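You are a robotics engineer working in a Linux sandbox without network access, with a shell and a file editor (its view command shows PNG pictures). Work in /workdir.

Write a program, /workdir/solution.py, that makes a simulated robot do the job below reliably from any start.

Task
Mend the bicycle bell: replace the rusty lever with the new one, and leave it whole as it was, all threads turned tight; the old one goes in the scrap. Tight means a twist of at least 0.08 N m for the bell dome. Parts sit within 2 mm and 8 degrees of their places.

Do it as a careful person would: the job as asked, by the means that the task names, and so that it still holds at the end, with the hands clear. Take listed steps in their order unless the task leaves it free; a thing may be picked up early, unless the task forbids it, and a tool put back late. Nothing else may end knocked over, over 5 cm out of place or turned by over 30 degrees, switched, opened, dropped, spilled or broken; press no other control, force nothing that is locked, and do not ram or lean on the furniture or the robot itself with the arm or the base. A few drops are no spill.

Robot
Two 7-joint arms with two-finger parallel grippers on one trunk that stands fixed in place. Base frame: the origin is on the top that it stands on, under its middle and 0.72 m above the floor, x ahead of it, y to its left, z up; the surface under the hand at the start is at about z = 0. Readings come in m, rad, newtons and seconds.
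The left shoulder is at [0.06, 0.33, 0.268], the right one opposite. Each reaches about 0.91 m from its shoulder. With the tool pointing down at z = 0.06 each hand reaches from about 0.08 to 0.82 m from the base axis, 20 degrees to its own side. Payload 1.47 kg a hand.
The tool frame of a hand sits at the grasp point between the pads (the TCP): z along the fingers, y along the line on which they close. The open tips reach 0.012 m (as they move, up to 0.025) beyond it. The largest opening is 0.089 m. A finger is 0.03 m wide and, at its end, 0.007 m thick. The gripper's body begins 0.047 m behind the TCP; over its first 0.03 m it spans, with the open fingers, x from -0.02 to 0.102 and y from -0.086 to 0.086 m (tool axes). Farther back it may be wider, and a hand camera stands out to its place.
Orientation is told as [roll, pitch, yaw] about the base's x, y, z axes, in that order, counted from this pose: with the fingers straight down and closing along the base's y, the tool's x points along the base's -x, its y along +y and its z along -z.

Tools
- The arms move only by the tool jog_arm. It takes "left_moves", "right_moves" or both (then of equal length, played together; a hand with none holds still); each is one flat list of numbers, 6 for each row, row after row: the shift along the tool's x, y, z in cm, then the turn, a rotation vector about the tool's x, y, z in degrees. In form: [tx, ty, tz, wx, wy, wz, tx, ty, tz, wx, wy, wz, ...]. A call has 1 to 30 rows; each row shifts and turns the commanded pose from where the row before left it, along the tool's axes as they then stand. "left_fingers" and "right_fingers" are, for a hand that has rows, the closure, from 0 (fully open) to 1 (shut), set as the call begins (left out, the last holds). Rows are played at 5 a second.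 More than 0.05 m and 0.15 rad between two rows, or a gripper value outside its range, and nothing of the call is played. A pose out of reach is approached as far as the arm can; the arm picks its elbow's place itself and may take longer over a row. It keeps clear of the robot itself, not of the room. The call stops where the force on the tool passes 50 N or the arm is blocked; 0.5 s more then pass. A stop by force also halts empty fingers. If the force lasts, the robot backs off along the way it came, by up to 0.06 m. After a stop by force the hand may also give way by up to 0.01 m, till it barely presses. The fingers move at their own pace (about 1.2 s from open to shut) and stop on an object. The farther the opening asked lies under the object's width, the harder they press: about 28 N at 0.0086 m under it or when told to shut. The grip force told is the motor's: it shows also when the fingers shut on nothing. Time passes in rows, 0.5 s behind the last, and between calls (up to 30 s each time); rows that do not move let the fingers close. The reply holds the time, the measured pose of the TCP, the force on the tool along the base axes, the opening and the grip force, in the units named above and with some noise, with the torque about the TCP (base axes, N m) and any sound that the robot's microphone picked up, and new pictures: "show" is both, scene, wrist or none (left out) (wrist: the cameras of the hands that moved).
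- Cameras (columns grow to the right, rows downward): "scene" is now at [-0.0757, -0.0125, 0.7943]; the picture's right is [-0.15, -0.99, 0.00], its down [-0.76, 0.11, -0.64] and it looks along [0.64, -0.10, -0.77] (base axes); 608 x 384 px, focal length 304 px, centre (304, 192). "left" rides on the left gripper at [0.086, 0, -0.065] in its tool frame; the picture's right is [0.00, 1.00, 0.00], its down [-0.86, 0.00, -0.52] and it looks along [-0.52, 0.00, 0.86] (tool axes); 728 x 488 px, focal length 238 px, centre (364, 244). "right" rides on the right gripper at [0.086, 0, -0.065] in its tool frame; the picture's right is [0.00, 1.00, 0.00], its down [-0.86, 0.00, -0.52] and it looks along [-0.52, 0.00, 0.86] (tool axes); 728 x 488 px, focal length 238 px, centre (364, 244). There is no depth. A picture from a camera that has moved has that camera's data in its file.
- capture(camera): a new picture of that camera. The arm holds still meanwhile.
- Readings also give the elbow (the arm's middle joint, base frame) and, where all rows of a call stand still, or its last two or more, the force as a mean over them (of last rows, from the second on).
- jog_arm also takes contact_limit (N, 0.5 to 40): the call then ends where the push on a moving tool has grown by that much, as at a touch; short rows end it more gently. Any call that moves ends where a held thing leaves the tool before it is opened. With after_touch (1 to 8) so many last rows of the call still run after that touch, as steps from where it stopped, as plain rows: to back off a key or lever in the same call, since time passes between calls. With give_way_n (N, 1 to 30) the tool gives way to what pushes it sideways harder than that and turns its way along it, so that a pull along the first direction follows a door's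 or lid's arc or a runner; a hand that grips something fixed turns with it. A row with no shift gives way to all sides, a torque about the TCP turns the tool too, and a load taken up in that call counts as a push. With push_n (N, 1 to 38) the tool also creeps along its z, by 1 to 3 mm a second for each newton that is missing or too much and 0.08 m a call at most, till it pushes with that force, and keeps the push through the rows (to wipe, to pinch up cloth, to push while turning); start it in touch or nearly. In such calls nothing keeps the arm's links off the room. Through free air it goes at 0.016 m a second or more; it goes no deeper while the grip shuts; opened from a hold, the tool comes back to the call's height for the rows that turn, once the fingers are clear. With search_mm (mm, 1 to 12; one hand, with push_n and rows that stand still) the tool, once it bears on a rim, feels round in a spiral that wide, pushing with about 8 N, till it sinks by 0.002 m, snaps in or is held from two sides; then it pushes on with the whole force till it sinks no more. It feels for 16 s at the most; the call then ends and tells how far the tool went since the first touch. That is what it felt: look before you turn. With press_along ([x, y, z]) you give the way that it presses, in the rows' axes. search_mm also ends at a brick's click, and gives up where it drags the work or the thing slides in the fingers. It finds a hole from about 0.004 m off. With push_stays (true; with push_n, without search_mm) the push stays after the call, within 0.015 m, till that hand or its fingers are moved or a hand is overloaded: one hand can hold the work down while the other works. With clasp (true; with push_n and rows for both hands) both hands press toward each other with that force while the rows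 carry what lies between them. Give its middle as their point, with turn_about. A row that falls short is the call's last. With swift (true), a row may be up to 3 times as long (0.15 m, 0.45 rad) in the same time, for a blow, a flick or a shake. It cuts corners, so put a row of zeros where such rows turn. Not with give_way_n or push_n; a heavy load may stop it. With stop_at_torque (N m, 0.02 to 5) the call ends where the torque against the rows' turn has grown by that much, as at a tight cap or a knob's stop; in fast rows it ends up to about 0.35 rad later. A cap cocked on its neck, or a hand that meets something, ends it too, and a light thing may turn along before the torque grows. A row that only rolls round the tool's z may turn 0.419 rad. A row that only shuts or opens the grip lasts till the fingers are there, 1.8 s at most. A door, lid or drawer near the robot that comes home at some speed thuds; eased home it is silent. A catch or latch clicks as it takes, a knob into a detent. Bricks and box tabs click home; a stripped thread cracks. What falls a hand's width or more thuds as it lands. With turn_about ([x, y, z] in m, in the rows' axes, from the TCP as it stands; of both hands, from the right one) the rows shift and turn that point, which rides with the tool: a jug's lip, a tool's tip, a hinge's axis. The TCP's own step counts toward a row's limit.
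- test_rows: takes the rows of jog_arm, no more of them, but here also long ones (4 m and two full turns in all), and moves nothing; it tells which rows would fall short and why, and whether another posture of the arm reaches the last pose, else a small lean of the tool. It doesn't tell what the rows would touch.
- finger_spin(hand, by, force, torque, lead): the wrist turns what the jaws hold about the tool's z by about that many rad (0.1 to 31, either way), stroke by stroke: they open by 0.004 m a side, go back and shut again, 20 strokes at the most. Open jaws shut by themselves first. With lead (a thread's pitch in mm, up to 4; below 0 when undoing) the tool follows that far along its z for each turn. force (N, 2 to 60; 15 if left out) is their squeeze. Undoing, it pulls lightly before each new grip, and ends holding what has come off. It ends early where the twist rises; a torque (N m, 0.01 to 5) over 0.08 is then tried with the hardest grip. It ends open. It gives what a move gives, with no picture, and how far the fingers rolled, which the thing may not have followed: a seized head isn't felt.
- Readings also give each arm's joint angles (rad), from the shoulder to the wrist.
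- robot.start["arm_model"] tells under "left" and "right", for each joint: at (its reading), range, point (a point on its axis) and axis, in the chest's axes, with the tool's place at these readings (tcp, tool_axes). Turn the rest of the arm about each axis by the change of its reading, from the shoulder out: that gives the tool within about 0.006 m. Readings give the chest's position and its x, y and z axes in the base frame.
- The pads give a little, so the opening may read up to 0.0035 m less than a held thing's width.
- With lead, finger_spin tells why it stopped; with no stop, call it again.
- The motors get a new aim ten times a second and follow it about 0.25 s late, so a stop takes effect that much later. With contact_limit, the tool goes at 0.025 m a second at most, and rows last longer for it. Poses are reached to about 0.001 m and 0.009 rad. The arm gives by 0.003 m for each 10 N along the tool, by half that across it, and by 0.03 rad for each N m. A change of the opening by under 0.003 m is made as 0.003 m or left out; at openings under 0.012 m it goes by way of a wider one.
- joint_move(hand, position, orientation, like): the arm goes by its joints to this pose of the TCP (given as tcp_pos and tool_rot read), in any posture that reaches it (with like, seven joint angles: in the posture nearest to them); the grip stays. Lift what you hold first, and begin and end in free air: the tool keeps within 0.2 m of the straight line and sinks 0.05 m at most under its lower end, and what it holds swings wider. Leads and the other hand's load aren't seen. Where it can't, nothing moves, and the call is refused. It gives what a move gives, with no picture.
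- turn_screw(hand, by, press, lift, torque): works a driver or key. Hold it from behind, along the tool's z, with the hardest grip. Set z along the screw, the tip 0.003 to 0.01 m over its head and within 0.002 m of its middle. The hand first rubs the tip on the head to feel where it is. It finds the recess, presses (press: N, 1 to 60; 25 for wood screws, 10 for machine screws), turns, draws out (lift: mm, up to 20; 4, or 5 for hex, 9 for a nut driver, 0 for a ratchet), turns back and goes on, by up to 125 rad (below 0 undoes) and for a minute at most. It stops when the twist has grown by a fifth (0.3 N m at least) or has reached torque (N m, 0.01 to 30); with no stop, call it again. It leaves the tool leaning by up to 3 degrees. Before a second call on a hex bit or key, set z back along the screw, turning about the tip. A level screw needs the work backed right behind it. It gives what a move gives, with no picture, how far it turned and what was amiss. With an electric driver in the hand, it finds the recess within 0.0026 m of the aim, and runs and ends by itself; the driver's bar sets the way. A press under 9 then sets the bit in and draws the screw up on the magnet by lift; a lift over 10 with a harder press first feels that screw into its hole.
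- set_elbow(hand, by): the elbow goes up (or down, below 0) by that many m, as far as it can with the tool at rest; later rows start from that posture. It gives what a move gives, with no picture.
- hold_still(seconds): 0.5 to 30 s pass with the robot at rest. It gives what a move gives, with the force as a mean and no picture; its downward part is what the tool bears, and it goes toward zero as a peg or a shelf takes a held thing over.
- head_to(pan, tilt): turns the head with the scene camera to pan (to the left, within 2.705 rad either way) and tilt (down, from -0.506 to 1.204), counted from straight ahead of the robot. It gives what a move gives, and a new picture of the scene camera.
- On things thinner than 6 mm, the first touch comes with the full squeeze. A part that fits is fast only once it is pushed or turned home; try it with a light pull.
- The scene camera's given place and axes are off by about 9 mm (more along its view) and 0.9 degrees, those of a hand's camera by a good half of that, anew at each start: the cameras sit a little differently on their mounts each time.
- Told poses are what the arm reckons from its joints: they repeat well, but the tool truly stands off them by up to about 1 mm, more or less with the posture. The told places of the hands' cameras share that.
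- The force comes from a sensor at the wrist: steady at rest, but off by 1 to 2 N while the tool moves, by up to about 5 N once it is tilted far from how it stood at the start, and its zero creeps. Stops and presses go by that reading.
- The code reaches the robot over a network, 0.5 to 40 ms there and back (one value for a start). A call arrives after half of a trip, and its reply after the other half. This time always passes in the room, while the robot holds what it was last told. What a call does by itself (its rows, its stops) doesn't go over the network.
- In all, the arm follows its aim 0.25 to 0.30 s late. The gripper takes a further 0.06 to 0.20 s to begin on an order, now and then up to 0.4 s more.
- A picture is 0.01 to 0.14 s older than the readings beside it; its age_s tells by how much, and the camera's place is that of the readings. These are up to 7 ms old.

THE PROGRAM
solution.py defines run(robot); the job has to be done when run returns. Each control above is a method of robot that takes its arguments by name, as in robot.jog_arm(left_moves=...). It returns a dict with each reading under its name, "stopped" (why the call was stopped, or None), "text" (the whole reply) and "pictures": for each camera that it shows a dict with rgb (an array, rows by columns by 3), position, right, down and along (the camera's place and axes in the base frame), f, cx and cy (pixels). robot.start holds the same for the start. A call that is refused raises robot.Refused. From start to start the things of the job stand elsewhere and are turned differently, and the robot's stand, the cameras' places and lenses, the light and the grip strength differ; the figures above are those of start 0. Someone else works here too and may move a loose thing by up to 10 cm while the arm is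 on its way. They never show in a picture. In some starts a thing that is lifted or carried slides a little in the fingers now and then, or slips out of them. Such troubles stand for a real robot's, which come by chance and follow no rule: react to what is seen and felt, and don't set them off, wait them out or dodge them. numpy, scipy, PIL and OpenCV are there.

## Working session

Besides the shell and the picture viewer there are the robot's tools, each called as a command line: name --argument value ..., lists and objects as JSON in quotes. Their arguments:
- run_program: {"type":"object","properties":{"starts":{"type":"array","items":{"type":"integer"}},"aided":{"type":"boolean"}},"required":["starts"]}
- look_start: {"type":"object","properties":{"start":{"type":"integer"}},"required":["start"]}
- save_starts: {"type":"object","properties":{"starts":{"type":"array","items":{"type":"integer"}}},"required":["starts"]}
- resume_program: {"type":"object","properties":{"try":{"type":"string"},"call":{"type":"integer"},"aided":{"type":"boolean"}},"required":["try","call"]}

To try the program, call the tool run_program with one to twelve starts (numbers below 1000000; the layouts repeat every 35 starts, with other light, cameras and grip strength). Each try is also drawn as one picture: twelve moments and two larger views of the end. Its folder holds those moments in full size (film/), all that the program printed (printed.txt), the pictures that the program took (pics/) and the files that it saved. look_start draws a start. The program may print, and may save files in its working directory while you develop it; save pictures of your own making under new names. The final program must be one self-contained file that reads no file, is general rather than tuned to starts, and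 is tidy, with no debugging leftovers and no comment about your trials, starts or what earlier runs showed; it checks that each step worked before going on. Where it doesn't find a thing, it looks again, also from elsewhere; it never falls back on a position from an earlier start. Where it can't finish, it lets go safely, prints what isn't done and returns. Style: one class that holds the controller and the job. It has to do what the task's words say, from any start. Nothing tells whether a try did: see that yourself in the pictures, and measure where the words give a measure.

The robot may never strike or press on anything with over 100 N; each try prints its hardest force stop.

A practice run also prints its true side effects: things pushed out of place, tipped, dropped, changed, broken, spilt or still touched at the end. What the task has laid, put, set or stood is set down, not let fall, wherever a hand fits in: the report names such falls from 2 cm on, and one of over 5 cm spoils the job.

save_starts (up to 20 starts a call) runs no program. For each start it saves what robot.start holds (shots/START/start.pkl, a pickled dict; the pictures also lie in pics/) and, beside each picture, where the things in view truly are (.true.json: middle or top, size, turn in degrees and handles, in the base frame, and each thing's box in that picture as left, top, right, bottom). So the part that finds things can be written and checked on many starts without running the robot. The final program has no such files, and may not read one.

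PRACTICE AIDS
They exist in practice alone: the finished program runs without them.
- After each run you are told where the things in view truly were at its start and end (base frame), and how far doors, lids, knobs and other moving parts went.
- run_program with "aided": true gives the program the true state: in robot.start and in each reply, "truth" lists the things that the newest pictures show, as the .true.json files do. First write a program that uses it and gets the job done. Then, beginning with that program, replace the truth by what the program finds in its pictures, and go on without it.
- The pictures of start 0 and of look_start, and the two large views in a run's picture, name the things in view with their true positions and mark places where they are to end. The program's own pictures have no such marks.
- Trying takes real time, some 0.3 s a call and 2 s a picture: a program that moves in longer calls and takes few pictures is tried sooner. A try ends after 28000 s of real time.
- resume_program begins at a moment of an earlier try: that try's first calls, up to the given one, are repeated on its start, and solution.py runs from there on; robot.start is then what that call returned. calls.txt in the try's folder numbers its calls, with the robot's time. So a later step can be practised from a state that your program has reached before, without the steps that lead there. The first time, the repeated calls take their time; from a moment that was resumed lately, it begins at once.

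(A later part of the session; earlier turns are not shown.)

```bash
cd /workdir; cat src/b_vision.py
```

```text
# ---------------------------------------------------------------- pictures

COLOURS = {"table": (155, 190, 165), "red": (160, 45, 45), "gold": (180, 135, 25), "blue": (35, 85, 190),
           "rust": (140, 72, 45), "cream": (215, 212, 195), "steel": (150, 152, 160), "chrome": (150, 150, 155),
           "black": (35, 35, 38), "hole": (5, 5, 5), "green": (155, 190, 165), "glare": (255, 255, 255)}
PALETTE = list(COLOURS)
RGB = np.array(list(COLOURS.values()), float)


def colour_masks(rgb):
    """For each colour of the palette, the pixels that may show it.

    green is the table where it is told from bluish things for sure; glare are large areas that are burnt out.
    """
    smooth = cv2.GaussianBlur(rgb, (0, 0), 0.7)
    hue, saturation, value = cv2.split(cv2.cvtColor(smooth, cv2.COLOR_RGB2HSV))
    green = 1 - smooth[..., 0] / np.maximum(smooth[..., 1], 1)
    table = (hue > 70) & (hue < 185) & (saturation > 0.04) & (saturation < 0.45) & (value > 50)
    table &= green > 0.4 * (np.percentile(green[table], 85) if table.any() else 0)
    sure = table & (hue < (np.median(hue[table]) + 18 if table.any() else 0))
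    burnt = (smooth[..., 1] > 248) & (saturation < 0.15)
    areas = cv2.connectedComponents(burnt.astype(np.uint8))[1]
    vivid = (saturation > 0.4) & (value > 35)
    hue = (hue + 30) % 360 - 30
    return np.stack([table,
                     vivid & (hue < 11),
                     vivid & (hue > 28) & (hue < 62),
                     vivid & (hue > 205) & (hue < 250) & (value > 60),
                     vivid & (hue > 7) & (hue < 32),
                     ~table & ~vivid & (value > 110),
                     ~table & ~vivid,
                     ~table,
                     ~table & (value < 100),
                     value >= 0,
                     sure,
                     burnt & (np.bincount(areas.ravel())[areas] > 4000)])


def camera_of(picture):
    axes = np.array([picture["right"], picture["down"], picture["along"]], float).T
    return pose(picture["position"], Rotation.from_matrix(axes).as_matrix())


def view_of(picture, carrier=np.eye(4), mount=None, covers=()):
    """A picture with its camera, which sits on a carrier or else where it is told to be.

    covers are bodies in front of the lens whose edges are not to be trusted.
    """
    rgb = np.asarray(picture["rgb"], np.float32)
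    return SimpleNamespace(rgb=rgb, masks=colour_masks(rgb), carrier=carrier, covers=list(covers),
                           camera=camera_of(picture) if mount is None else carrier @ mount, focal=picture["f"],
                           centre=np.array([picture["cx"], picture["cy"]]) - 0.5, size=np.array(rgb.shape[1::-1]))


def project(view, points, camera=None):
    local = apply(inverse(view.camera if camera is None else camera), points)
    return local[..., :2] / np.maximum(local[..., 2:], 1e-3) * view.focal + view.centre


def rays_of(view, pixels):
    flat = (np.asarray(pixels, float) - view.centre) / view.focal
    rays = np.concatenate([flat, np.ones_like(flat[..., :1])], -1) @ view.camera[:3, :3].T
    return rays / np.linalg.norm(rays, axis=-1, keepdims=True)


def on_level(view, pixel, height):
    """Where a pixel's ray meets a level; far off if it does not look down."""
    ray, origin = rays_of(view, pixel), view.camera[:3, 3]
    return origin + ray * (height - origin[2]) / min(ray[2], -1e-3)


def inside(view, pixels):
    return ((pixels >= 2) & (pixels < view.size - 3)).all(-1)


def shows(view, colour, points):
    """Whether the picture has the colour at each of the points."""
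    pixels = project(view, points)
    column, row = np.moveaxis(np.clip(pixels.round(), 0, view.size - 1).astype(int), -1, 0)
    return inside(view, pixels) & view.masks[PALETTE.index(colour), row, column]


def paint(view, bodies, corner, size, step=1):
    """The colours that the bodies give a window of the picture; 0 where none of them is."""
    canvas = np.zeros(tuple(size[::-1]), np.uint8)
    pieces = [(apply(place, piece.corners), piece.colour) for solids, place in bodies for piece in solids]
    for corners, colour in sorted(pieces, key=lambda piece: piece[0][:, 2].max()):
        ahead = corners[(corners - view.camera[:3, 3]) @ view.camera[:3, 2] > 0.02]
        if len(ahead):
            pixels = (project(view, ahead) - corner) / step
            cv2.fillConvexPoly(canvas, cv2.convexHull((pixels * 8).astype(np.int32)), PALETTE.index(colour), shift=3)
    return canvas


def overlay(view, masks, solids, place):
    """Slides a body's likeness over the picture: how well it agrees at best, and by what shift in pixels.

    masks are the picture's colours, but the first tells where it shows what is known to be there.
    """
    pixels = project(view, apply(place, corners_of(solids)))
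    extent = np.ptp(pixels, axis=0)
    step = int(np.ceil(extent.max() / 48))
    play = int(extent.max() / step / 2) + 2
    corner = np.floor(pixels.min(0)).astype(int) - 5 * step
    size = (extent / step).astype(int) + 11
    likeness = paint(view, [(solids, place)], corner, size, step)
    body = (likeness > 0).astype(np.uint8)
    ring = cv2.dilate(body, np.ones((7, 7))) - cv2.dilate(body, np.ones((3, 3)))
    columns, rows = (corner[k] + step * np.arange(-play, size[k] + play) for k in (0, 1))
    window = masks[:, np.clip(rows, 0, view.size[1] - 1)[:, None], np.clip(columns, 0, view.size[0] - 1)]
    window &= inside(view, np.stack(np.meshgrid(columns, rows), -1))

    def count(index, template):
        return cv2.matchTemplate(window[index].astype(np.float32), template.astype(np.float32), cv2.TM_CCORR)

    within = sum(count(index, likeness == index) for index in np.unique(likeness)[1:]) / body.sum()
    scores = within * count(0, ring) / ring.sum()
    row, column = np.unravel_index(scores.argmax(), scores.shape)
    return scores[row, column], (np.array([column, row]) - play) * step


def sightings(view, solids, poses, others, near, radius):
    """Where a body may stand, by its colours: (score, pose) pairs, the best first.

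    poses are those to try, apart from their place on the table; it is looked for within the
    radius about the point near.
    """
    known = paint(view, [*others, *view.covers], (0, 0), view.size)
    explained = (known > 0) & np.take_along_axis(view.masks, known[None], 0)[0]
    masks = view.masks & ~explained
    masks[0] |= explained
    key = view.masks[PALETTE.index(solids[0].colour)]
    taken = cv2.dilate((key & explained).astype(np.uint8), np.ones((3, 3)))
    _, _, stats, middles = cv2.connectedComponentsWithStats((key & (taken == 0)).astype(np.uint8))
    centre = solids[0].corners.mean(0)
    sides = np.sort(np.ptp(solids[0].corners, axis=0))
    span = np.ptp(corners_of(solids), axis=0).max()
    blobs = []
    for area, middle in zip(stats[1:, cv2.CC_STAT_AREA], middles[1:]):
        point = on_level(view, middle, apply(poses[0], centre)[2])
        depth = np.linalg.norm(point - view.camera[:3, 3])
        scale = view.focal / depth
        if (np.linalg.norm(point[:2] - near[:2]) < radius + span / 2
                and max(0.12 * sides[1] * sides[2] * scale ** 2, 4) < area < 3 * (span * scale) ** 2
                and cast(view, [middle], others)[0][0] > depth - 8 * MM):
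            blobs.append((-area / scale ** 2, *middle))
    found = []
    for _, *middle in sorted(blobs)[:6]:
        tries = []
        for stance in poses:
            spot = apply(stance, centre)
            score, offset = overlay(view, masks, solids, pose(on_level(view, middle, spot[2]) - spot) @ stance)
            tries.append((score, pose(on_level(view, middle + offset, spot[2]) - spot) @ stance))
        found += sorted(tries, key=lambda pair: -pair[0])[:1]
    return sorted(found, key=lambda pair: -pair[0])


def cast(view, pixels, bodies):
    """The distance and the colour of the first solid that each pixel shows."""
    rays = rays_of(view, pixels)
    depth, colour = np.full(len(rays), np.inf), np.zeros(len(rays), int)
    for solids, place in bodies:
        origin, local = apply(inverse(place), view.camera[:3, 3]), rays @ place[:3, :3]
        for piece in solids:
            reach = entry(piece, origin, local)
            colour[reach < depth] = PALETTE.index(piece.colour)
            depth = np.minimum(depth, reach)
    return depth, colour


def outline(view, solids, place, others):
    """The visible colour edges of a body: points in its frame, their normals, and the colours on both sides."""
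    points, normals, inner = [], [], []
    for piece in solids:
        pixels = project(view, apply(place, piece.corners))
        ring = cv2.convexHull(pixels.astype(np.float32), returnPoints=False)[:, 0]
        ring = np.append(ring, ring[0])
        sides = np.diff(pixels[ring], axis=0)
        run = np.append(0, np.cumsum(np.linalg.norm(sides, axis=1)))
        stops = np.arange(1, run[-1], max(2, run[-1] / 200))
        side = sides[np.searchsorted(run, stops, "right") - 1]
        points.append(np.stack([np.interp(stops, run, axis) for axis in piece.corners[ring].T], 1))
        normals.append(side[:, ::-1] * [1, -1] / np.linalg.norm(side, axis=1, keepdims=True))
        inner.append(np.full(len(stops), PALETTE.index(piece.colour)))
    points, normals, inner = (np.concatenate(column) for column in (points, normals, inner))
    world = apply(place, points)
    pixels = project(view, world)
    bodies = [(solids, place), *others, *view.covers]
    outer = cast(view, pixels + 1.5 * normals, bodies)[1]
    keep = inside(view, pixels) & (outer != inner) & (cast(view, pixels - 1.5 * normals, bodies)[1] == inner)
    keep &= cast(view, pixels, bodies)[0] > np.linalg.norm(world - view.camera[:3, 3], axis=1) - 1.5 * MM
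    for side in (-3, 3):
        keep &= np.isinf(cast(view, pixels + side * normals, view.covers)[0])
    return points[keep], normals[keep], inner[keep], outer[keep]


def edge_strength(view, spots, normals, change):
    """How much the picture changes across each spot in the way that the change of colour expects."""
    def sample(offset):
        grid = np.ascontiguousarray(spots + offset, np.float32)
        return cv2.remap(view.rgb, grid, None, cv2.INTER_LINEAR, borderMode=cv2.BORDER_REPLICATE)

    across, along = 0.75 * normals[:, None], 0.6 * normals[:, None, ::-1] * [1, -1]
    step = sum(sample(side + across) - sample(side - across) for side in (along, -along)) / 2
    lighter = change.mean(1, keepdims=True)
    tint = change - lighter
    vivid = np.linalg.norm(tint, axis=1, keepdims=True)
    light = np.where(np.abs(lighter) > 70, step.mean(2) * np.sign(lighter), np.abs(step.mean(2)))
    return np.einsum("nkc,nc->nk", step, tint / np.maximum(vivid, 20)) + light * np.where(vivid > 60, 0.25, 0.8)


def match(view, solids, place, others, reach):
    """Pairs a body's edges with those of the picture: points, normals, pixels and weights."""
    points, normals, inner, outer = outline(view, solids, place, others)
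    if not len(points):
        return points, normals, normals, np.zeros(0)
    pixels = project(view, apply(place, points))
    offsets = np.arange(-reach, reach + 0.1, 0.5)
    spots = pixels[:, None] + offsets[:, None] * normals[:, None]
    strength = edge_strength(view, spots, normals, RGB[outer] - RGB[inner])
    found = (strength * np.exp(-0.5 * (offsets / reach) ** 2)).argmax(1)
    best = np.clip(found, 1, len(offsets) - 2)
    before, peak, after = (strength[np.arange(len(best)), best + k] for k in (-1, 0, 1))
    fraction = np.clip((after - before) / np.maximum(2 * (2 * peak - before - after), 1e-3), -1, 1)
    weight = np.clip((peak - 4) / 25, 0, 1) * (found == best)
    return points, normals, pixels + (offsets[best] + 0.5 * fraction)[:, None] * normals, weight


def fit(views, solids, place, spread, others=(), reaches=(5, 3, 2, 2), axes=None, mount=None, guesses=None):
    """Moves a body till its edges lie on those of the pictures.

    spread tells how far it may shift (mm) and turn (degrees) in the given axes, else in its own. With a
    mount, that of the camera is fitted too. guesses tell where each picture by itself shows the body.
    Returns the pose, the share of the outline that was found, and the mount.
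    """
    spread = np.array([*spread, 4, 4, 4, 0.6, 0.6, 0.6]) * np.tile(np.repeat([MM, DEG], 3), 2)
    free = np.diag(spread)[(spread > 0) & (np.arange(12) < (6 if mount is None else 12))]
    numbers, share = np.zeros(len(free)), 0.0
    axes = place if axes is None else axes
    local = inverse(axes) @ place

    def poses(values):
        change = values @ free
        return axes @ nudge(change[:6]) @ local, None if mount is None else mount @ nudge(change[6:])

    def misses(values, matches):
        body, seat = poses(values)
        cameras = [view.camera if mount is None else view.carrier @ seat for view in views]
        return np.concatenate([((project(view, apply(body, points), camera) - pixels) * normals).sum(1)
                               for view, camera, (points, normals, pixels, _) in zip(views, cameras, matches)])

    for reach in reaches:
        bodies, guesses = guesses or [poses(numbers)[0]] * len(views), None
        matches = [match(view, solids, body, others, reach) for view, body in zip(views, bodies)]
        trust = np.concatenate([pairs[3] for pairs in matches])
        if len(trust) < 10:
            return place, 0.0, mount
        for _ in range(4):
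            miss = misses(numbers, matches)
            slopes = np.stack([(misses(numbers + 0.01 * unit, matches) - miss) / 0.01 for unit in np.eye(len(free))], 1)
            weighted = slopes.T * trust / (1 + (miss / (0.3 * reach)) ** 2)
            numbers = numbers - np.linalg.solve(weighted @ slopes + np.eye(len(free)), weighted @ miss + numbers)
        share = np.mean((trust > 0.15) & (np.abs(misses(numbers, matches)) < 1.0))
        if mount is not None:
            for view in views:
                view.camera = view.carrier @ poses(numbers)[1]
    return poses(numbers)[0], share, poses(numbers)[1]


def recognise(views, solids, rests, levels, others, near, guesses=()):
    """How a body lies near a point, from pictures of several sides: how well that fits, and its pose.

    rests are the directions in it that may point up, levels the heights on which it may lie. That it
    leans or hangs on something is believed only if it fits clearly better.
    """
    guesses, results = list(guesses), [(0.0, None)]
    for up, level in product(rests, levels):
        poses = stances(solids, up, level)
        found = [pair for view in views for pair in sightings(view, solids, poses, others, near, 0.04)]
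        guesses += [place for score, place in sorted(found, key=lambda pair: -pair[0])[:2] if score > 0.25]
    for place in guesses:
        for spread, doubt in (((5, 5, 0, 0, 0, 10), 0.0), ((5, 5, 3, 10, 10, 10), 0.1)):
            place, share, _ = fit(views, solids, place, spread, others, (8, 5, 3, 2, 2), middle_of(solids, place))
            if bottom_of(solids, place) > min(levels) - 2.5 * MM:
                results.append((share - doubt, place))
    return max(results, key=lambda result: result[0])
```

```bash
cd /workdir; sed -n 1,480p src/d_job.py
```

```text
# ---------------------------------------------------------------- the robot at work

class BellMender:
    """The controller and the job. A step that does not work raises RuntimeError."""

    def __init__(self, robot):
        self.robot = robot
        self.state = robot.start
        self.hand = self.main_hand = "right"
        chest = pose(self.state["chest position"], np.array(self.state["chest axes"]).T)
        self.model = self.state["arm_model"]
        self.shoulders = {hand: apply(chest, self.model[hand]["point"][1]) for hand in HANDS}
        self.mounts = {}                            # the pose of each hand's camera in its tool
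        self.places = {}                            # the poses of the things that lie about or sit in the bell
        self.lost = {}                              # the last poses of the things that have to be looked for
        self.seats = {}                             # where the parts belong
        self.seated = set()                         # the parts that are on their pins
        self.load = self.held = self.grip = None    # the part in the hand, its pose in the tool, and the grip
        self.misses = []                            # tool poses at which a grip failed
        self.bare = np.zeros(CELLS.shape[:2], bool)
        self.table_edges = np.zeros((1, 3))
        self.level = 0.0

    # ------------------------------------------------------------ readings

    def tool(self):
        rotation = Rotation.from_euler("xyz", self.state[f"{self.hand}_tool_rot"]).as_matrix()
        return pose(self.state[f"{self.hand}_tcp_pos"], rotation) @ DOWN

    def width(self):
        return self.state[f"{self.hand}_grip_width"]

    def force(self):
        return np.array(self.state[f"{self.hand}_ft_force"])

    def torque(self):
        return self.state[f"{self.hand}_ft_torque"][2]

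    def polar(self, tool):
        return to_polar(self.shoulders[self.hand], tool)

    def look(self):
        """A new picture of the working hand's camera."""
        picture, tool = self.robot.capture(camera=self.hand)["pictures"][self.hand], self.tool()
        fingers = [solid("black", corners) for corners in [*finger_corners(self.width(), slack=1.0), PALM]]
        mount = self.mounts.setdefault(self.hand, inverse(tool) @ camera_of(picture))
        return view_of(picture, tool, mount, [(fingers, tool)])

    def bodies(self, without=None):
        return [(SHAPES[name], place) for name, place in self.places.items() if name != without]

    def carried(self):
        return SHAPES[self.load], self.tool() @ self.held

    def holds(self, grip):
        return grip.least < self.width() < grip.width + 3 * MM

    def note(self, reply):
        """Takes over the readings after a move, and notices if the load is gone."""
        self.state = reply
        if self.load and ("left the tool" in (reply["stopped"] or "") or self.width() < self.grip.shut + 2 * MM):
            name, self.load = self.load, None
            self.lost[name] = self.tool() @ self.held
            raise RuntimeError(f"the {name} slipped out of the fingers")

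    # ------------------------------------------------------------ moving

    def rows(self, poses):
        """The steps that lead from where the tool is through the poses."""
        return [difference(a, b) for a, b in zip([self.tool(), *poses], poses)]

    def moves(self, rows):
        return {f"{self.hand}_moves": (np.array(rows) * np.repeat([100, 1 / DEG], 3)).ravel().tolist()}

    def jog(self, rows, opening=None, **options):
        """Plays rows of steps. Tells whether the robot stopped on the way."""
        if opening is not None:
            options[f"{self.hand}_fingers"] = float(np.clip(1 - opening / WIDEST, 0, 1))
        for first in range(0, len(rows), 30):
            self.note(self.robot.jog_arm(**self.moves(rows[first:first + 30]), **options))
            if self.state["stopped"]:
                return True
        return False

    def stay(self, rows=1, **options):
        return self.jog(np.zeros((rows, 6)), **options)

    def slide(self, target, step=0.02, **options):
        return self.jog(self.rows(line(self.tool(), target, step)), **options)

    def rise(self, height, step=0.02, **options):
        return self.slide(shift(z=height) @ self.tool(), step, **options)

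    def spin(self, angle, step=22.5 * DEG, **options):
        """Sets the fingers, then turns the upright tool about its axis, anticlockwise seen from above."""
        count = int(np.ceil(abs(angle) / step - 0.05))
        return self.jog([np.zeros(6)] + [np.eye(6)[5] * -angle / max(count, 1)] * count, **options)

    def touch_down(self, target, early, late):
        """Goes straight down to a pose, the last of the way by feel. Tells how far over it the tool met something."""
        if not self.slide(shift(z=early) @ target, 5 * MM, contact_limit=4):
            self.slide(shift(z=-late) @ target, 1 * MM, contact_limit=2)
        return self.tool()[2, 3] - target[2, 3]

    def follow(self, path, opening):
        """Travels along a path. The elbow swings out as the hand turns, so it is raised again on the way."""
        for leg in np.array_split(path, len(path) // 16 + 1):
            if self.jog(self.rows(leg), opening) or np.linalg.norm(self.tool()[:3, 3] - leg[-1][:3, 3]) > 0.01:
                raise RuntimeError("the hand did not get to where it was sent")
            arm = arm_points(self.shoulders[self.hand], self.tool())
            if arm is not None and arm[7, 2] - self.state[f"{self.hand}_elbow"][2] > 0.015:
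                self.note(self.robot.set_elbow(hand=self.hand, by=0.3))
        if self.state[f"{self.hand}_joint angles"][5] < -0.3:
            self.use(self.hand)
            raise RuntimeError("the wrist had flipped over")

    def over_table(self, points):
        return (points[..., :2] @ self.table_edges[:, :2].T + self.table_edges[:, 2] <= 0).all()

    def clear(self, poses, opening, near=False, without=None):
        """Whether the arm reaches all the poses while it, the hand and its load keep off the table and the things.

        With near, they may come close. A leaning hand has to stay over the table: what is beside that is not known.
        """
        shoulder, hand = self.shoulders[self.hand], hand_points(opening)
        arms = [arm_points(shoulder, tool) for tool in poses]
        if any(arm is None for arm in arms) or any(map(wrist_stretched, arms, poses)):
            return False
        if self.load:
            hand = np.concatenate([hand, apply(self.held, corners_of(SHAPES[self.load]))])
        points, arms = np.concatenate([apply(tool, hand) for tool in poses]), np.concatenate(arms)
        if points[:, 2].min() < self.level or arms[:, 2].min() < self.level + 0.05:
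            return False
        if any(tilt_of(tool @ DOWN) > 20 * DEG for tool in poses):
            if not all(self.over_table(body[body[:, 2] < 0.2]) for body in (points, arms)):
                return False
        for name, place in self.places.items():
            solids = SHAPES[name] + (GUARD if name == "stand" and not near else [])
            room = 2 * MM if near else ROOM.get(name, 4 * MM)
            if name != without and (gap(points, solids, place, room) < room or gap(arms, solids, place) < ARM_ROOM):
                return False
        return True

    def route(self, target, opening, onward):
        """A free way to a pose (to some height, round the shoulder, and on to it) that the arm can go on from."""
        start, end = self.polar(self.tool()), self.polar(target)
        low, high = sorted((start[2], end[2]))
        heights = [high, *np.arange(high + 0.03, HIGH + 0.05, 0.04), *np.arange(low, high, 0.05)[::-1]]
        for bowed, height in product((False, True), heights):
            across = [from_polar(self.shoulders[self.hand], *place) for place in sweep(start, end, height, bowed)]
            away, onto = line(self.tool(), across[0], 0.03), across[1:] + line(across[-1], target, 0.03)
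            if self.clear(onto if height >= start[2] else away + onto, opening):
                path = away + onto
                probe = path[::len(path) // 24 + 1] + [target, *onward]
                verdict = self.robot.test_rows(**self.moves(self.rows(probe)))["text"]
                return path if "every row is in reach" in verdict else None
        return None

    def set_fingers(self, opening):
        """Opens or shuts the empty fingers, higher up if they could meet something as they move."""
        if not all(self.clear([self.tool()], width) for width in np.linspace(self.width(), opening, 5)):
            self.rise(HOVER)
        self.stay(opening=opening)

    def go(self, target, opening=None, goal=None, without=None):
        """Travels to a pose, if there is a way there and from there straight on to the goal. Tells whether it went.

        The thing named by without does not count as in the way to the goal.
        """
        width = self.width() if opening is None else opening
        onward = [] if goal is None else line(target, shift(z=2.5 * MM) @ goal, 4 * MM)
        if not (15 * DEG < self.polar(target)[3] < 345 * DEG and self.clear([target], width)
                and (not onward or self.clear(onward, width, True, without))):
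            return False
        if abs(width - self.width()) > 0.01:
            self.set_fingers(opening)               # the test of reach goes by the fingers as they stand
        path = self.route(target, width, onward[-1:])
        if path:
            self.follow(path, opening)
        return bool(path)

    def swing(self, radius, azimuth, twist, height=HIGH + 0.03):
        """Goes by the joints, high over everything, to a posture with the elbow up."""
        target = from_polar(self.shoulders[self.hand], radius, azimuth, height, twist)
        if np.abs(difference(self.tool(), target)).max() < 0.02:
            return
        sign = np.sign(self.model[self.hand]["axis"][0][2])
        move = dict(hand=self.hand, position=target[:3, 3].tolist(), orientation=[0, 0, float(wrap(azimuth + twist))],
                    like=[float(sign * azimuth), -0.4, 0.0, 1.9, 0.0, 1.5, float(sign * (np.pi - twist))])
        self.rise(max(HIGH + 0.03 - self.tool()[2, 3], 0), 0.03)
        try:
            self.note(self.robot.joint_move(**move))
        except self.robot.Refused:
            self.slide(pose(target[:3, 3], self.tool()[:3, :3]), 0.03)
            self.note(self.robot.joint_move(**move))

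    def stand_aside(self, hand):
        """Tucks an arm in, turned outward unless its shoulder would brush against something on the way."""
        self.hand, shoulder = hand, self.shoulders[hand]
        hemmed = any(np.linalg.norm(apply(place, corners_of(solids)) - shoulder, axis=1).min() < SHOULDER_ROOM
                     for solids, place in self.bodies())
        self.swing(0.2 if hemmed else 0.26, np.sign(shoulder[1]) * (0 if hemmed else 65) * DEG, np.pi, 0.45)

    def use(self, hand):
        """Takes the other arm out of the way and brings this one over the bell."""
        self.stand_aside(HANDS[hand == "left"])
        self.hand = hand
        radius, azimuth = self.polar(self.places["stand"])[:2]
        self.swing(np.clip(radius, 0.25, 0.52), azimuth, 45 * DEG)

    # ------------------------------------------------------------ finding the bell

    def lookouts(self, place, height, twist):
        """Tool poses from which to look at a place: over it, or else from higher up and nearer to the bell."""
        toward = (self.places["stand"] - place)[:3, 3] / max(distance(self.places["stand"], place), 0.15)
        for back, up in [(0, 0), (0, 0.06), (0.06, 0.06), (0.12, 0.08)] if height < HIGH else [(0, 0)]:
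            radius, azimuth = self.polar(pose(back * toward) @ place)[:2]
            radius = np.clip(radius, 0.22, 0.78 if height < 0.12 else 0.67 if height < HIGH else 0.52)
            aside = 0.06 / radius * np.sign(np.pi - twist) * (height >= HIGH)
            lean = outward(np.interp(radius, [0.67, 0.78], [0, 27]) * DEG, twist)
            yield from_polar(self.shoulders[self.hand], radius, azimuth + aside, self.level + height + up, twist, *lean)

    def look_round(self, place, height):
        """Pictures from over a place, with the hand turned all ways; from high up, also from both sides of it."""
        twists = np.array([45, 135, 225, 315])[::1 if self.polar(self.tool())[3] < np.pi else -1] * DEG
        return [self.look() for twist in twists
                if any(self.go(target, WIDEST) for target in self.lookouts(place, height, twist))]

    def look_with_head(self):
        """Pictures of the whole table, with both arms out of the way."""
        for hand in HANDS:
            self.stand_aside(hand)
        return [view_of(self.robot.head_to(pan=pan, tilt=0.95)["pictures"]["scene"]) for pan in (0.0, -0.8, 0.8)]

    def spot_bell(self, views):
        """The score and the pose of what looks most like the bell on its stand."""
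        poses = stances(SHAPES["bell"], UP, self.level, 10)
        found = [pair for view in views for pair in sightings(view, SHAPES["bell"], poses, [], np.zeros(2), 1.0)]
        return max(found, key=lambda pair: pair[0], default=(0.0, None))

    def find_bell(self):
        """Finds the bell and brings the nearer hand over it. Returns that hand's pictures of all around."""
        score, place = self.spot_bell(view_of(picture) for picture in self.robot.start["pictures"].values())
        for _ in range(3):
            if score < 0.3:
                score, place = self.spot_bell(self.look_with_head())
            if place is None:
                continue
            self.places["stand"] = place
            self.main_hand = min(HANDS, key=lambda hand: distance(pose(self.shoulders[hand]), place))
            self.use(self.main_hand)
            views = self.look_round(place, HIGH)
            score, place = self.spot_bell(views)
            if score < 0.45:
                score = 0.0
            elif distance(place, self.places["stand"]) < 0.06:
                self.places["stand"] = place
                return views
        raise RuntimeError("the bell was not found")

    def calibrate(self, views, spread, guesses=None):
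        """Fits the stand's pose and the mount of the hand's camera to pictures of the bell from several sides."""
        shape = SHAPES["bell" if "dome" in self.seated else "stand"]
        others = [(SHAPES[name], self.places[name]) for name in self.seated - {"dome"}]
        if guesses:
            guesses = [fit([view], shape, guess, (10, 10, 5, 1, 1, 6), others, (10, 6, 3, 2))[0]
                       for view, guess in zip(views, guesses)]
        place, share, mount = fit(views, shape, self.places["stand"], spread, others, (10, 6, 3, 2, 2),
                                  mount=self.mounts.get(self.hand), guesses=guesses)
        if share < 0.6:
            raise RuntimeError("the stand does not look as it should")
        self.mounts[self.hand] = mount
        return place

    def set_stand(self, place):
        self.places["stand"], self.level = place, place[2, 3]
        self.seats = {name: place @ part.seat for name, part in PARTS.items()}
        self.places.update({name: self.seats[name] for name in self.seated})

    def feel_dome(self):
        """How much higher than expected the dome's top is, by a touch of the shut fingers."""
        top = self.seats["dome"] @ shift(z=DOME_TOP - CAP[2, 3] + tip_reach(0))
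        for spin in spins("dome"):
            target = top @ spin @ DOWN
            if self.go(shift(z=0.02) @ target, 0.0):
                height = self.touch_down(target, 6 * MM, 6 * MM)
                touched = self.state["stopped"]
                self.rise(0.02)
                if touched and abs(height) < 6 * MM:
                    return height
                break
        raise RuntimeError("the dome was not felt where it was seen")

    def survey(self, *names):
        """Measures the bell, and finds the free table, the leaflet and the named things."""
        self.places, self.lost, self.seated, self.level = {}, {}, set(PARTS) - {"new lever"}, 0.0
        views = self.find_bell()
        self.set_stand(self.places["stand"])
        guesses = [self.spot_bell([view]) for view in views]
        guesses = [place if score > 0.4 else self.places["stand"] for score, place in guesses]
        self.set_stand(self.calibrate(views, (10, 10, 1, 0, 0, 6), guesses))
        cells = np.dstack([CELLS, np.full(CELLS.shape[:2], self.level)])
        bare = np.any([shows(view, "table", cells) for view in views], 0)
        shoulders = [shoulder[:2] for shoulder in self.shoulders.values()]
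        self.bare, self.table_edges = table_top(bare, self.places["stand"], shoulders)
        leaflet = find_leaflet(views, bare, self.places["stand"])
        if leaflet is not None:
            self.places["leaflet"] = leaflet
        views += self.look_round(self.places["stand"], 0.145)
        self.set_stand(self.calibrate(views, (3, 3, 1, 0, 0, 2)))
        self.set_stand(shift(z=self.feel_dome()) @ self.places["stand"])
        self.set_stand(self.calibrate(views, (3, 3, 0, 0, 0, 2)))
        for name in names:
            self.locate(name, views)

    # ------------------------------------------------------------ finding loose things

    def clues(self, name, views, rests, step):
        """What looks like a thing lying on the table: (score, pose, picture), the likeliest first."""
        solids, others, near = SHAPES[name], self.bodies(name), self.places["stand"][:2, 3]
        found = [(score, place, view) for view, up in product(views, rests)
                 for score, place in sightings(view, solids, stances(solids, up, self.level, step), others, near, 0.7)
                 if self.over_table(place[:3, 3])]
        return sorted(found, key=lambda clue: -clue[0])

    def locate(self, name, views):
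        """Notes where the pictures show a thing standing upright; if they do not, it counts as lost."""
        fits = [fit([view], SHAPES[name], place, (6, 6, 0, 0, 0, 10), self.bodies(name))
                for score, place, view in self.clues(name, views, [UP], 10)[:3] if score > 0.3]
        place, share, _ = max(fits, key=lambda result: result[1], default=(None, 0.0, None))
        if share > 0.5:
            self.places[name] = place
        else:
            self.lost[name] = self.places["stand"]

    def lose(self, name):
        """Notes that a thing has to be looked for."""
        if name in self.places:
            self.lost[name] = self.places.pop(name)
        self.seated.discard(name)

    def confirm(self, name):
        """Checks by a picture that a thing is where it is thought to be, and measures it there. If not, it is lost."""
        last = self.places[name]
        flat_disc = name in PARTS and not PARTS[name].period and abs(last[2, 2]) > 0.97
        spread = (*((0.4, 0.4, 1.5) if name in self.seated else (6, 6, 0)), 0, 0, 0 if flat_disc else 10)
        view, others = self.look(), self.bodies(name) + ([self.carried()] if self.load else [])
        place, share, _ = max((fit([view], SHAPES[name], last, spread, others, reaches, pose(last[:3, 3]))
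                               for reaches in ((5, 3, 2, 2), (12, 8, 5, 3, 2))), key=lambda result: result[1])
        moved = np.linalg.norm(place[:3, 3] - last[:3, 3])
        flipped = name == "gear" and self.stands(name) and gear_is_reversed([view], place)
        if flipped or not (share > 0.4 and moved < 2 * MM or share > 0.6 and name not in self.seated):
            self.lose(name)
            return False
        self.places[name] = pose(last[:3, 3], place[:3, :3]) if name in self.seated else place
        return True

    def inspect(self, name, near):
        """Looks closely at a place from all sides. If a lost thing lies there, notes how, and tells so."""
        ledges = [("tray", 0.08, TRAY_FLOOR), ("stand", 0.09, 5.8 * MM), ("stand", 0.05, POST[2, 3])]
        heights = [0.0] + [height for thing, radius, height in ledges
                           if thing in self.places and distance(self.places[thing], near) < radius]
        views, seat = self.look_round(near, heights[-1] + 0.08), self.seats.get(name)
        if not views:
            return False
        vacant = name in PARTS and all(PARTS[other] is not PARTS[name] for other in self.seated)
        last, perches = self.lost[name], [self.places["stand"] @ perch for perch in PERCHES.get(name, ())]
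        guesses = [guess for guess in [last, *perches] + [seat] * vacant if distance(guess, near) < 0.06]
        score, place = recognise(views, SHAPES[name], RESTS[name], self.level + np.array(heights), self.bodies(),
                                 near[:2, 3], guesses)
        if place is None:
            return False
        on_pin = vacant and distance(place, seat) < 2.5 * MM and tilt_of(place) < 8 * DEG
        on_pin = on_pin and -2 * MM < place[2, 3] - seat[2, 3] < PARTS[name].pin
        if score < (0.4 if on_pin or name == "tray" else 0.6 if len(views) > 1 else 0.8):
            return False
        if on_pin:
            raised = place[2, 3] - seat[2, 3]
            place = shift(z=raised * (raised > 2 * MM)) @ seat @ turn(z=difference(seat, place)[5])
            self.seated.add(name)
        elif name == "gear" and gear_is_reversed(views, place):
            place = place @ GEAR_FLIP
        del self.lost[name]
        self.places[name] = turned_like(name, place, seat if on_pin else last) if name in PARTS else place
        moved = self.places[name] @ inverse(last)
        self.misses = [moved @ miss if distance(miss, last) < 0.04 else miss for miss in self.misses]
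        return True

    def suspects(self, name):
        """Places at which a lost thing may lie, as seen from over its last place and then from all round the bell."""
        stand, last = self.places["stand"], self.lost[name]
        if last[2, 3] < self.level + 0.04:
            yield last
        elif distance(last, stand) < 0.03:
            yield stand
        stations = [(stand, HIGH)] + [(stand @ at(yaw=yaw) @ shift(0.2), HIGH) for yaw in (270, 180, 90, 0)]
        for place, height in [(last, 0.19), *stations]:
            for score, guess, _ in self.clues(name, self.look_round(place, height), RESTS[name], 30)[:12]:
                if score > 0.3:
                    yield middle_of(SHAPES[name], guess)
            yield from (last, stand)

    def search(self, name):
        """Inspects the places at which a lost thing may lie. Tells whether it is found."""
        tried = []
        for place in self.suspects(name):
            if all(distance(place, other) > 0.03 for other in tried):
                if self.inspect(name, place):
                    return True
                tried.append(place)
        return False

    def call_other_hand(self):
        """Brings the other hand over the bell in place of the main one, and measures how its camera sits."""
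        self.use(HANDS[self.main_hand == "left"])
        self.calibrate(self.look_round(self.places["stand"], HIGH), (0.5, 0.5, 0.5, 0, 0, 0))

    def find_lost(self):
        for name in list(self.lost):
            if not self.search(name):
                self.call_other_hand()
                if not self.search(name):
                    raise RuntimeError(f"the {name} was not found")
                self.use(self.main_hand)

    def stands(self, name):
        """Whether a part is known to stand upright on the table."""
        place = self.places.get(name)
        return place is not None and tilt_of(place) < 8 * DEG and place[2, 3] < self.level + 3 * MM

    def in_tray(self, name):
        middle = inverse(self.places["tray"]) @ middle_of(SHAPES[name], self.places[name])
        return np.abs(middle[:2, 3]).max() < 50 * MM and middle[2, 3] < 24 * MM

    # ------------------------------------------------------------ what the hand holds

    def has_slid(self, view):
        """Whether a picture shows the load turned or shifted between the fingers. If so, notes how it sits now."""
        solids, last = self.carried()
        pinch = self.tool() @ shift(z=tip_reach(self.grip.width) - 4 * MM)
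        place, share = last, 0.0
        for pitch, drop in ((0, 0), (0, 4), (-7, 2), (7, 2), (-15, 3), (15, 3), (-24, 5), (24, 5)):
            guess = pinch @ shift(z=drop * MM) @ turn(y=pitch * DEG) @ inverse(pinch) @ last
            other, better, _ = fit([view], solids, guess, (1, 1, 2, 1, 8, 1), self.bodies(), axes=pinch)
            if better > share + 0.1:
                place, share = other, better
        change = difference(pinch, place @ inverse(last) @ pinch)
        limit = (9 if self.load == "gear" else 3.5) * DEG
        if share < 0.45 or (abs(change[4]) < limit and abs(change[2]) < 2 * MM):
            return False
        self.held = inverse(self.tool()) @ place
        return True

    def measure_load(self, view):
        """Finds exactly how the load sits in the fingers. The hand can make up for a small part's slight lean."""
        if self.has_slid(view) and (self.load == "dome" or tilt_of(DOWN @ self.held) > 10 * DEG):
            raise RuntimeError(f"the {self.load} has slid in the fingers")
        solids, last = self.carried()
        spread = (3, 1, 0.3, 0.5, 4 if self.load == "striker" else 1, 1)
        fits = [fit([view], solids, last @ at(x), spread, self.bodies()) for x in (0, -3, 3)]
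        place, share, _ = max(fits, key=lambda result: result[1])
        if share < 0.4:
            raise RuntimeError(f"the {self.load} does not sit in the fingers as it should")
        self.held = inverse(self.tool()) @ place

    def measure_seat(self, name, view):
        """The seat of a part as this very picture shows it."""
        others = [(RACK, self.places["stand"]), *self.bodies("stand"), self.carried()]
        place, share, _ = fit([view], BASE, self.places["stand"], (0.3, 0.3, 0, 0, 0, 0.1), others, (3, 2, 2))
        return place @ PARTS[name].seat if share > 0.5 else self.seats[name]

    # ------------------------------------------------------------ taking

    def good_grips(self, name):
        """The grips with which the main hand can work at a part's seat."""
        shoulder, spare = self.shoulders[self.main_hand], 20 * DEG + STROKE * (name == "dome")
        targets = [(grip, self.seats[name] @ grip.tool) for grip in fitting_grips(name)]
        grips = [grip for grip, target in targets if arm_points(shoulder, target) is not None
```

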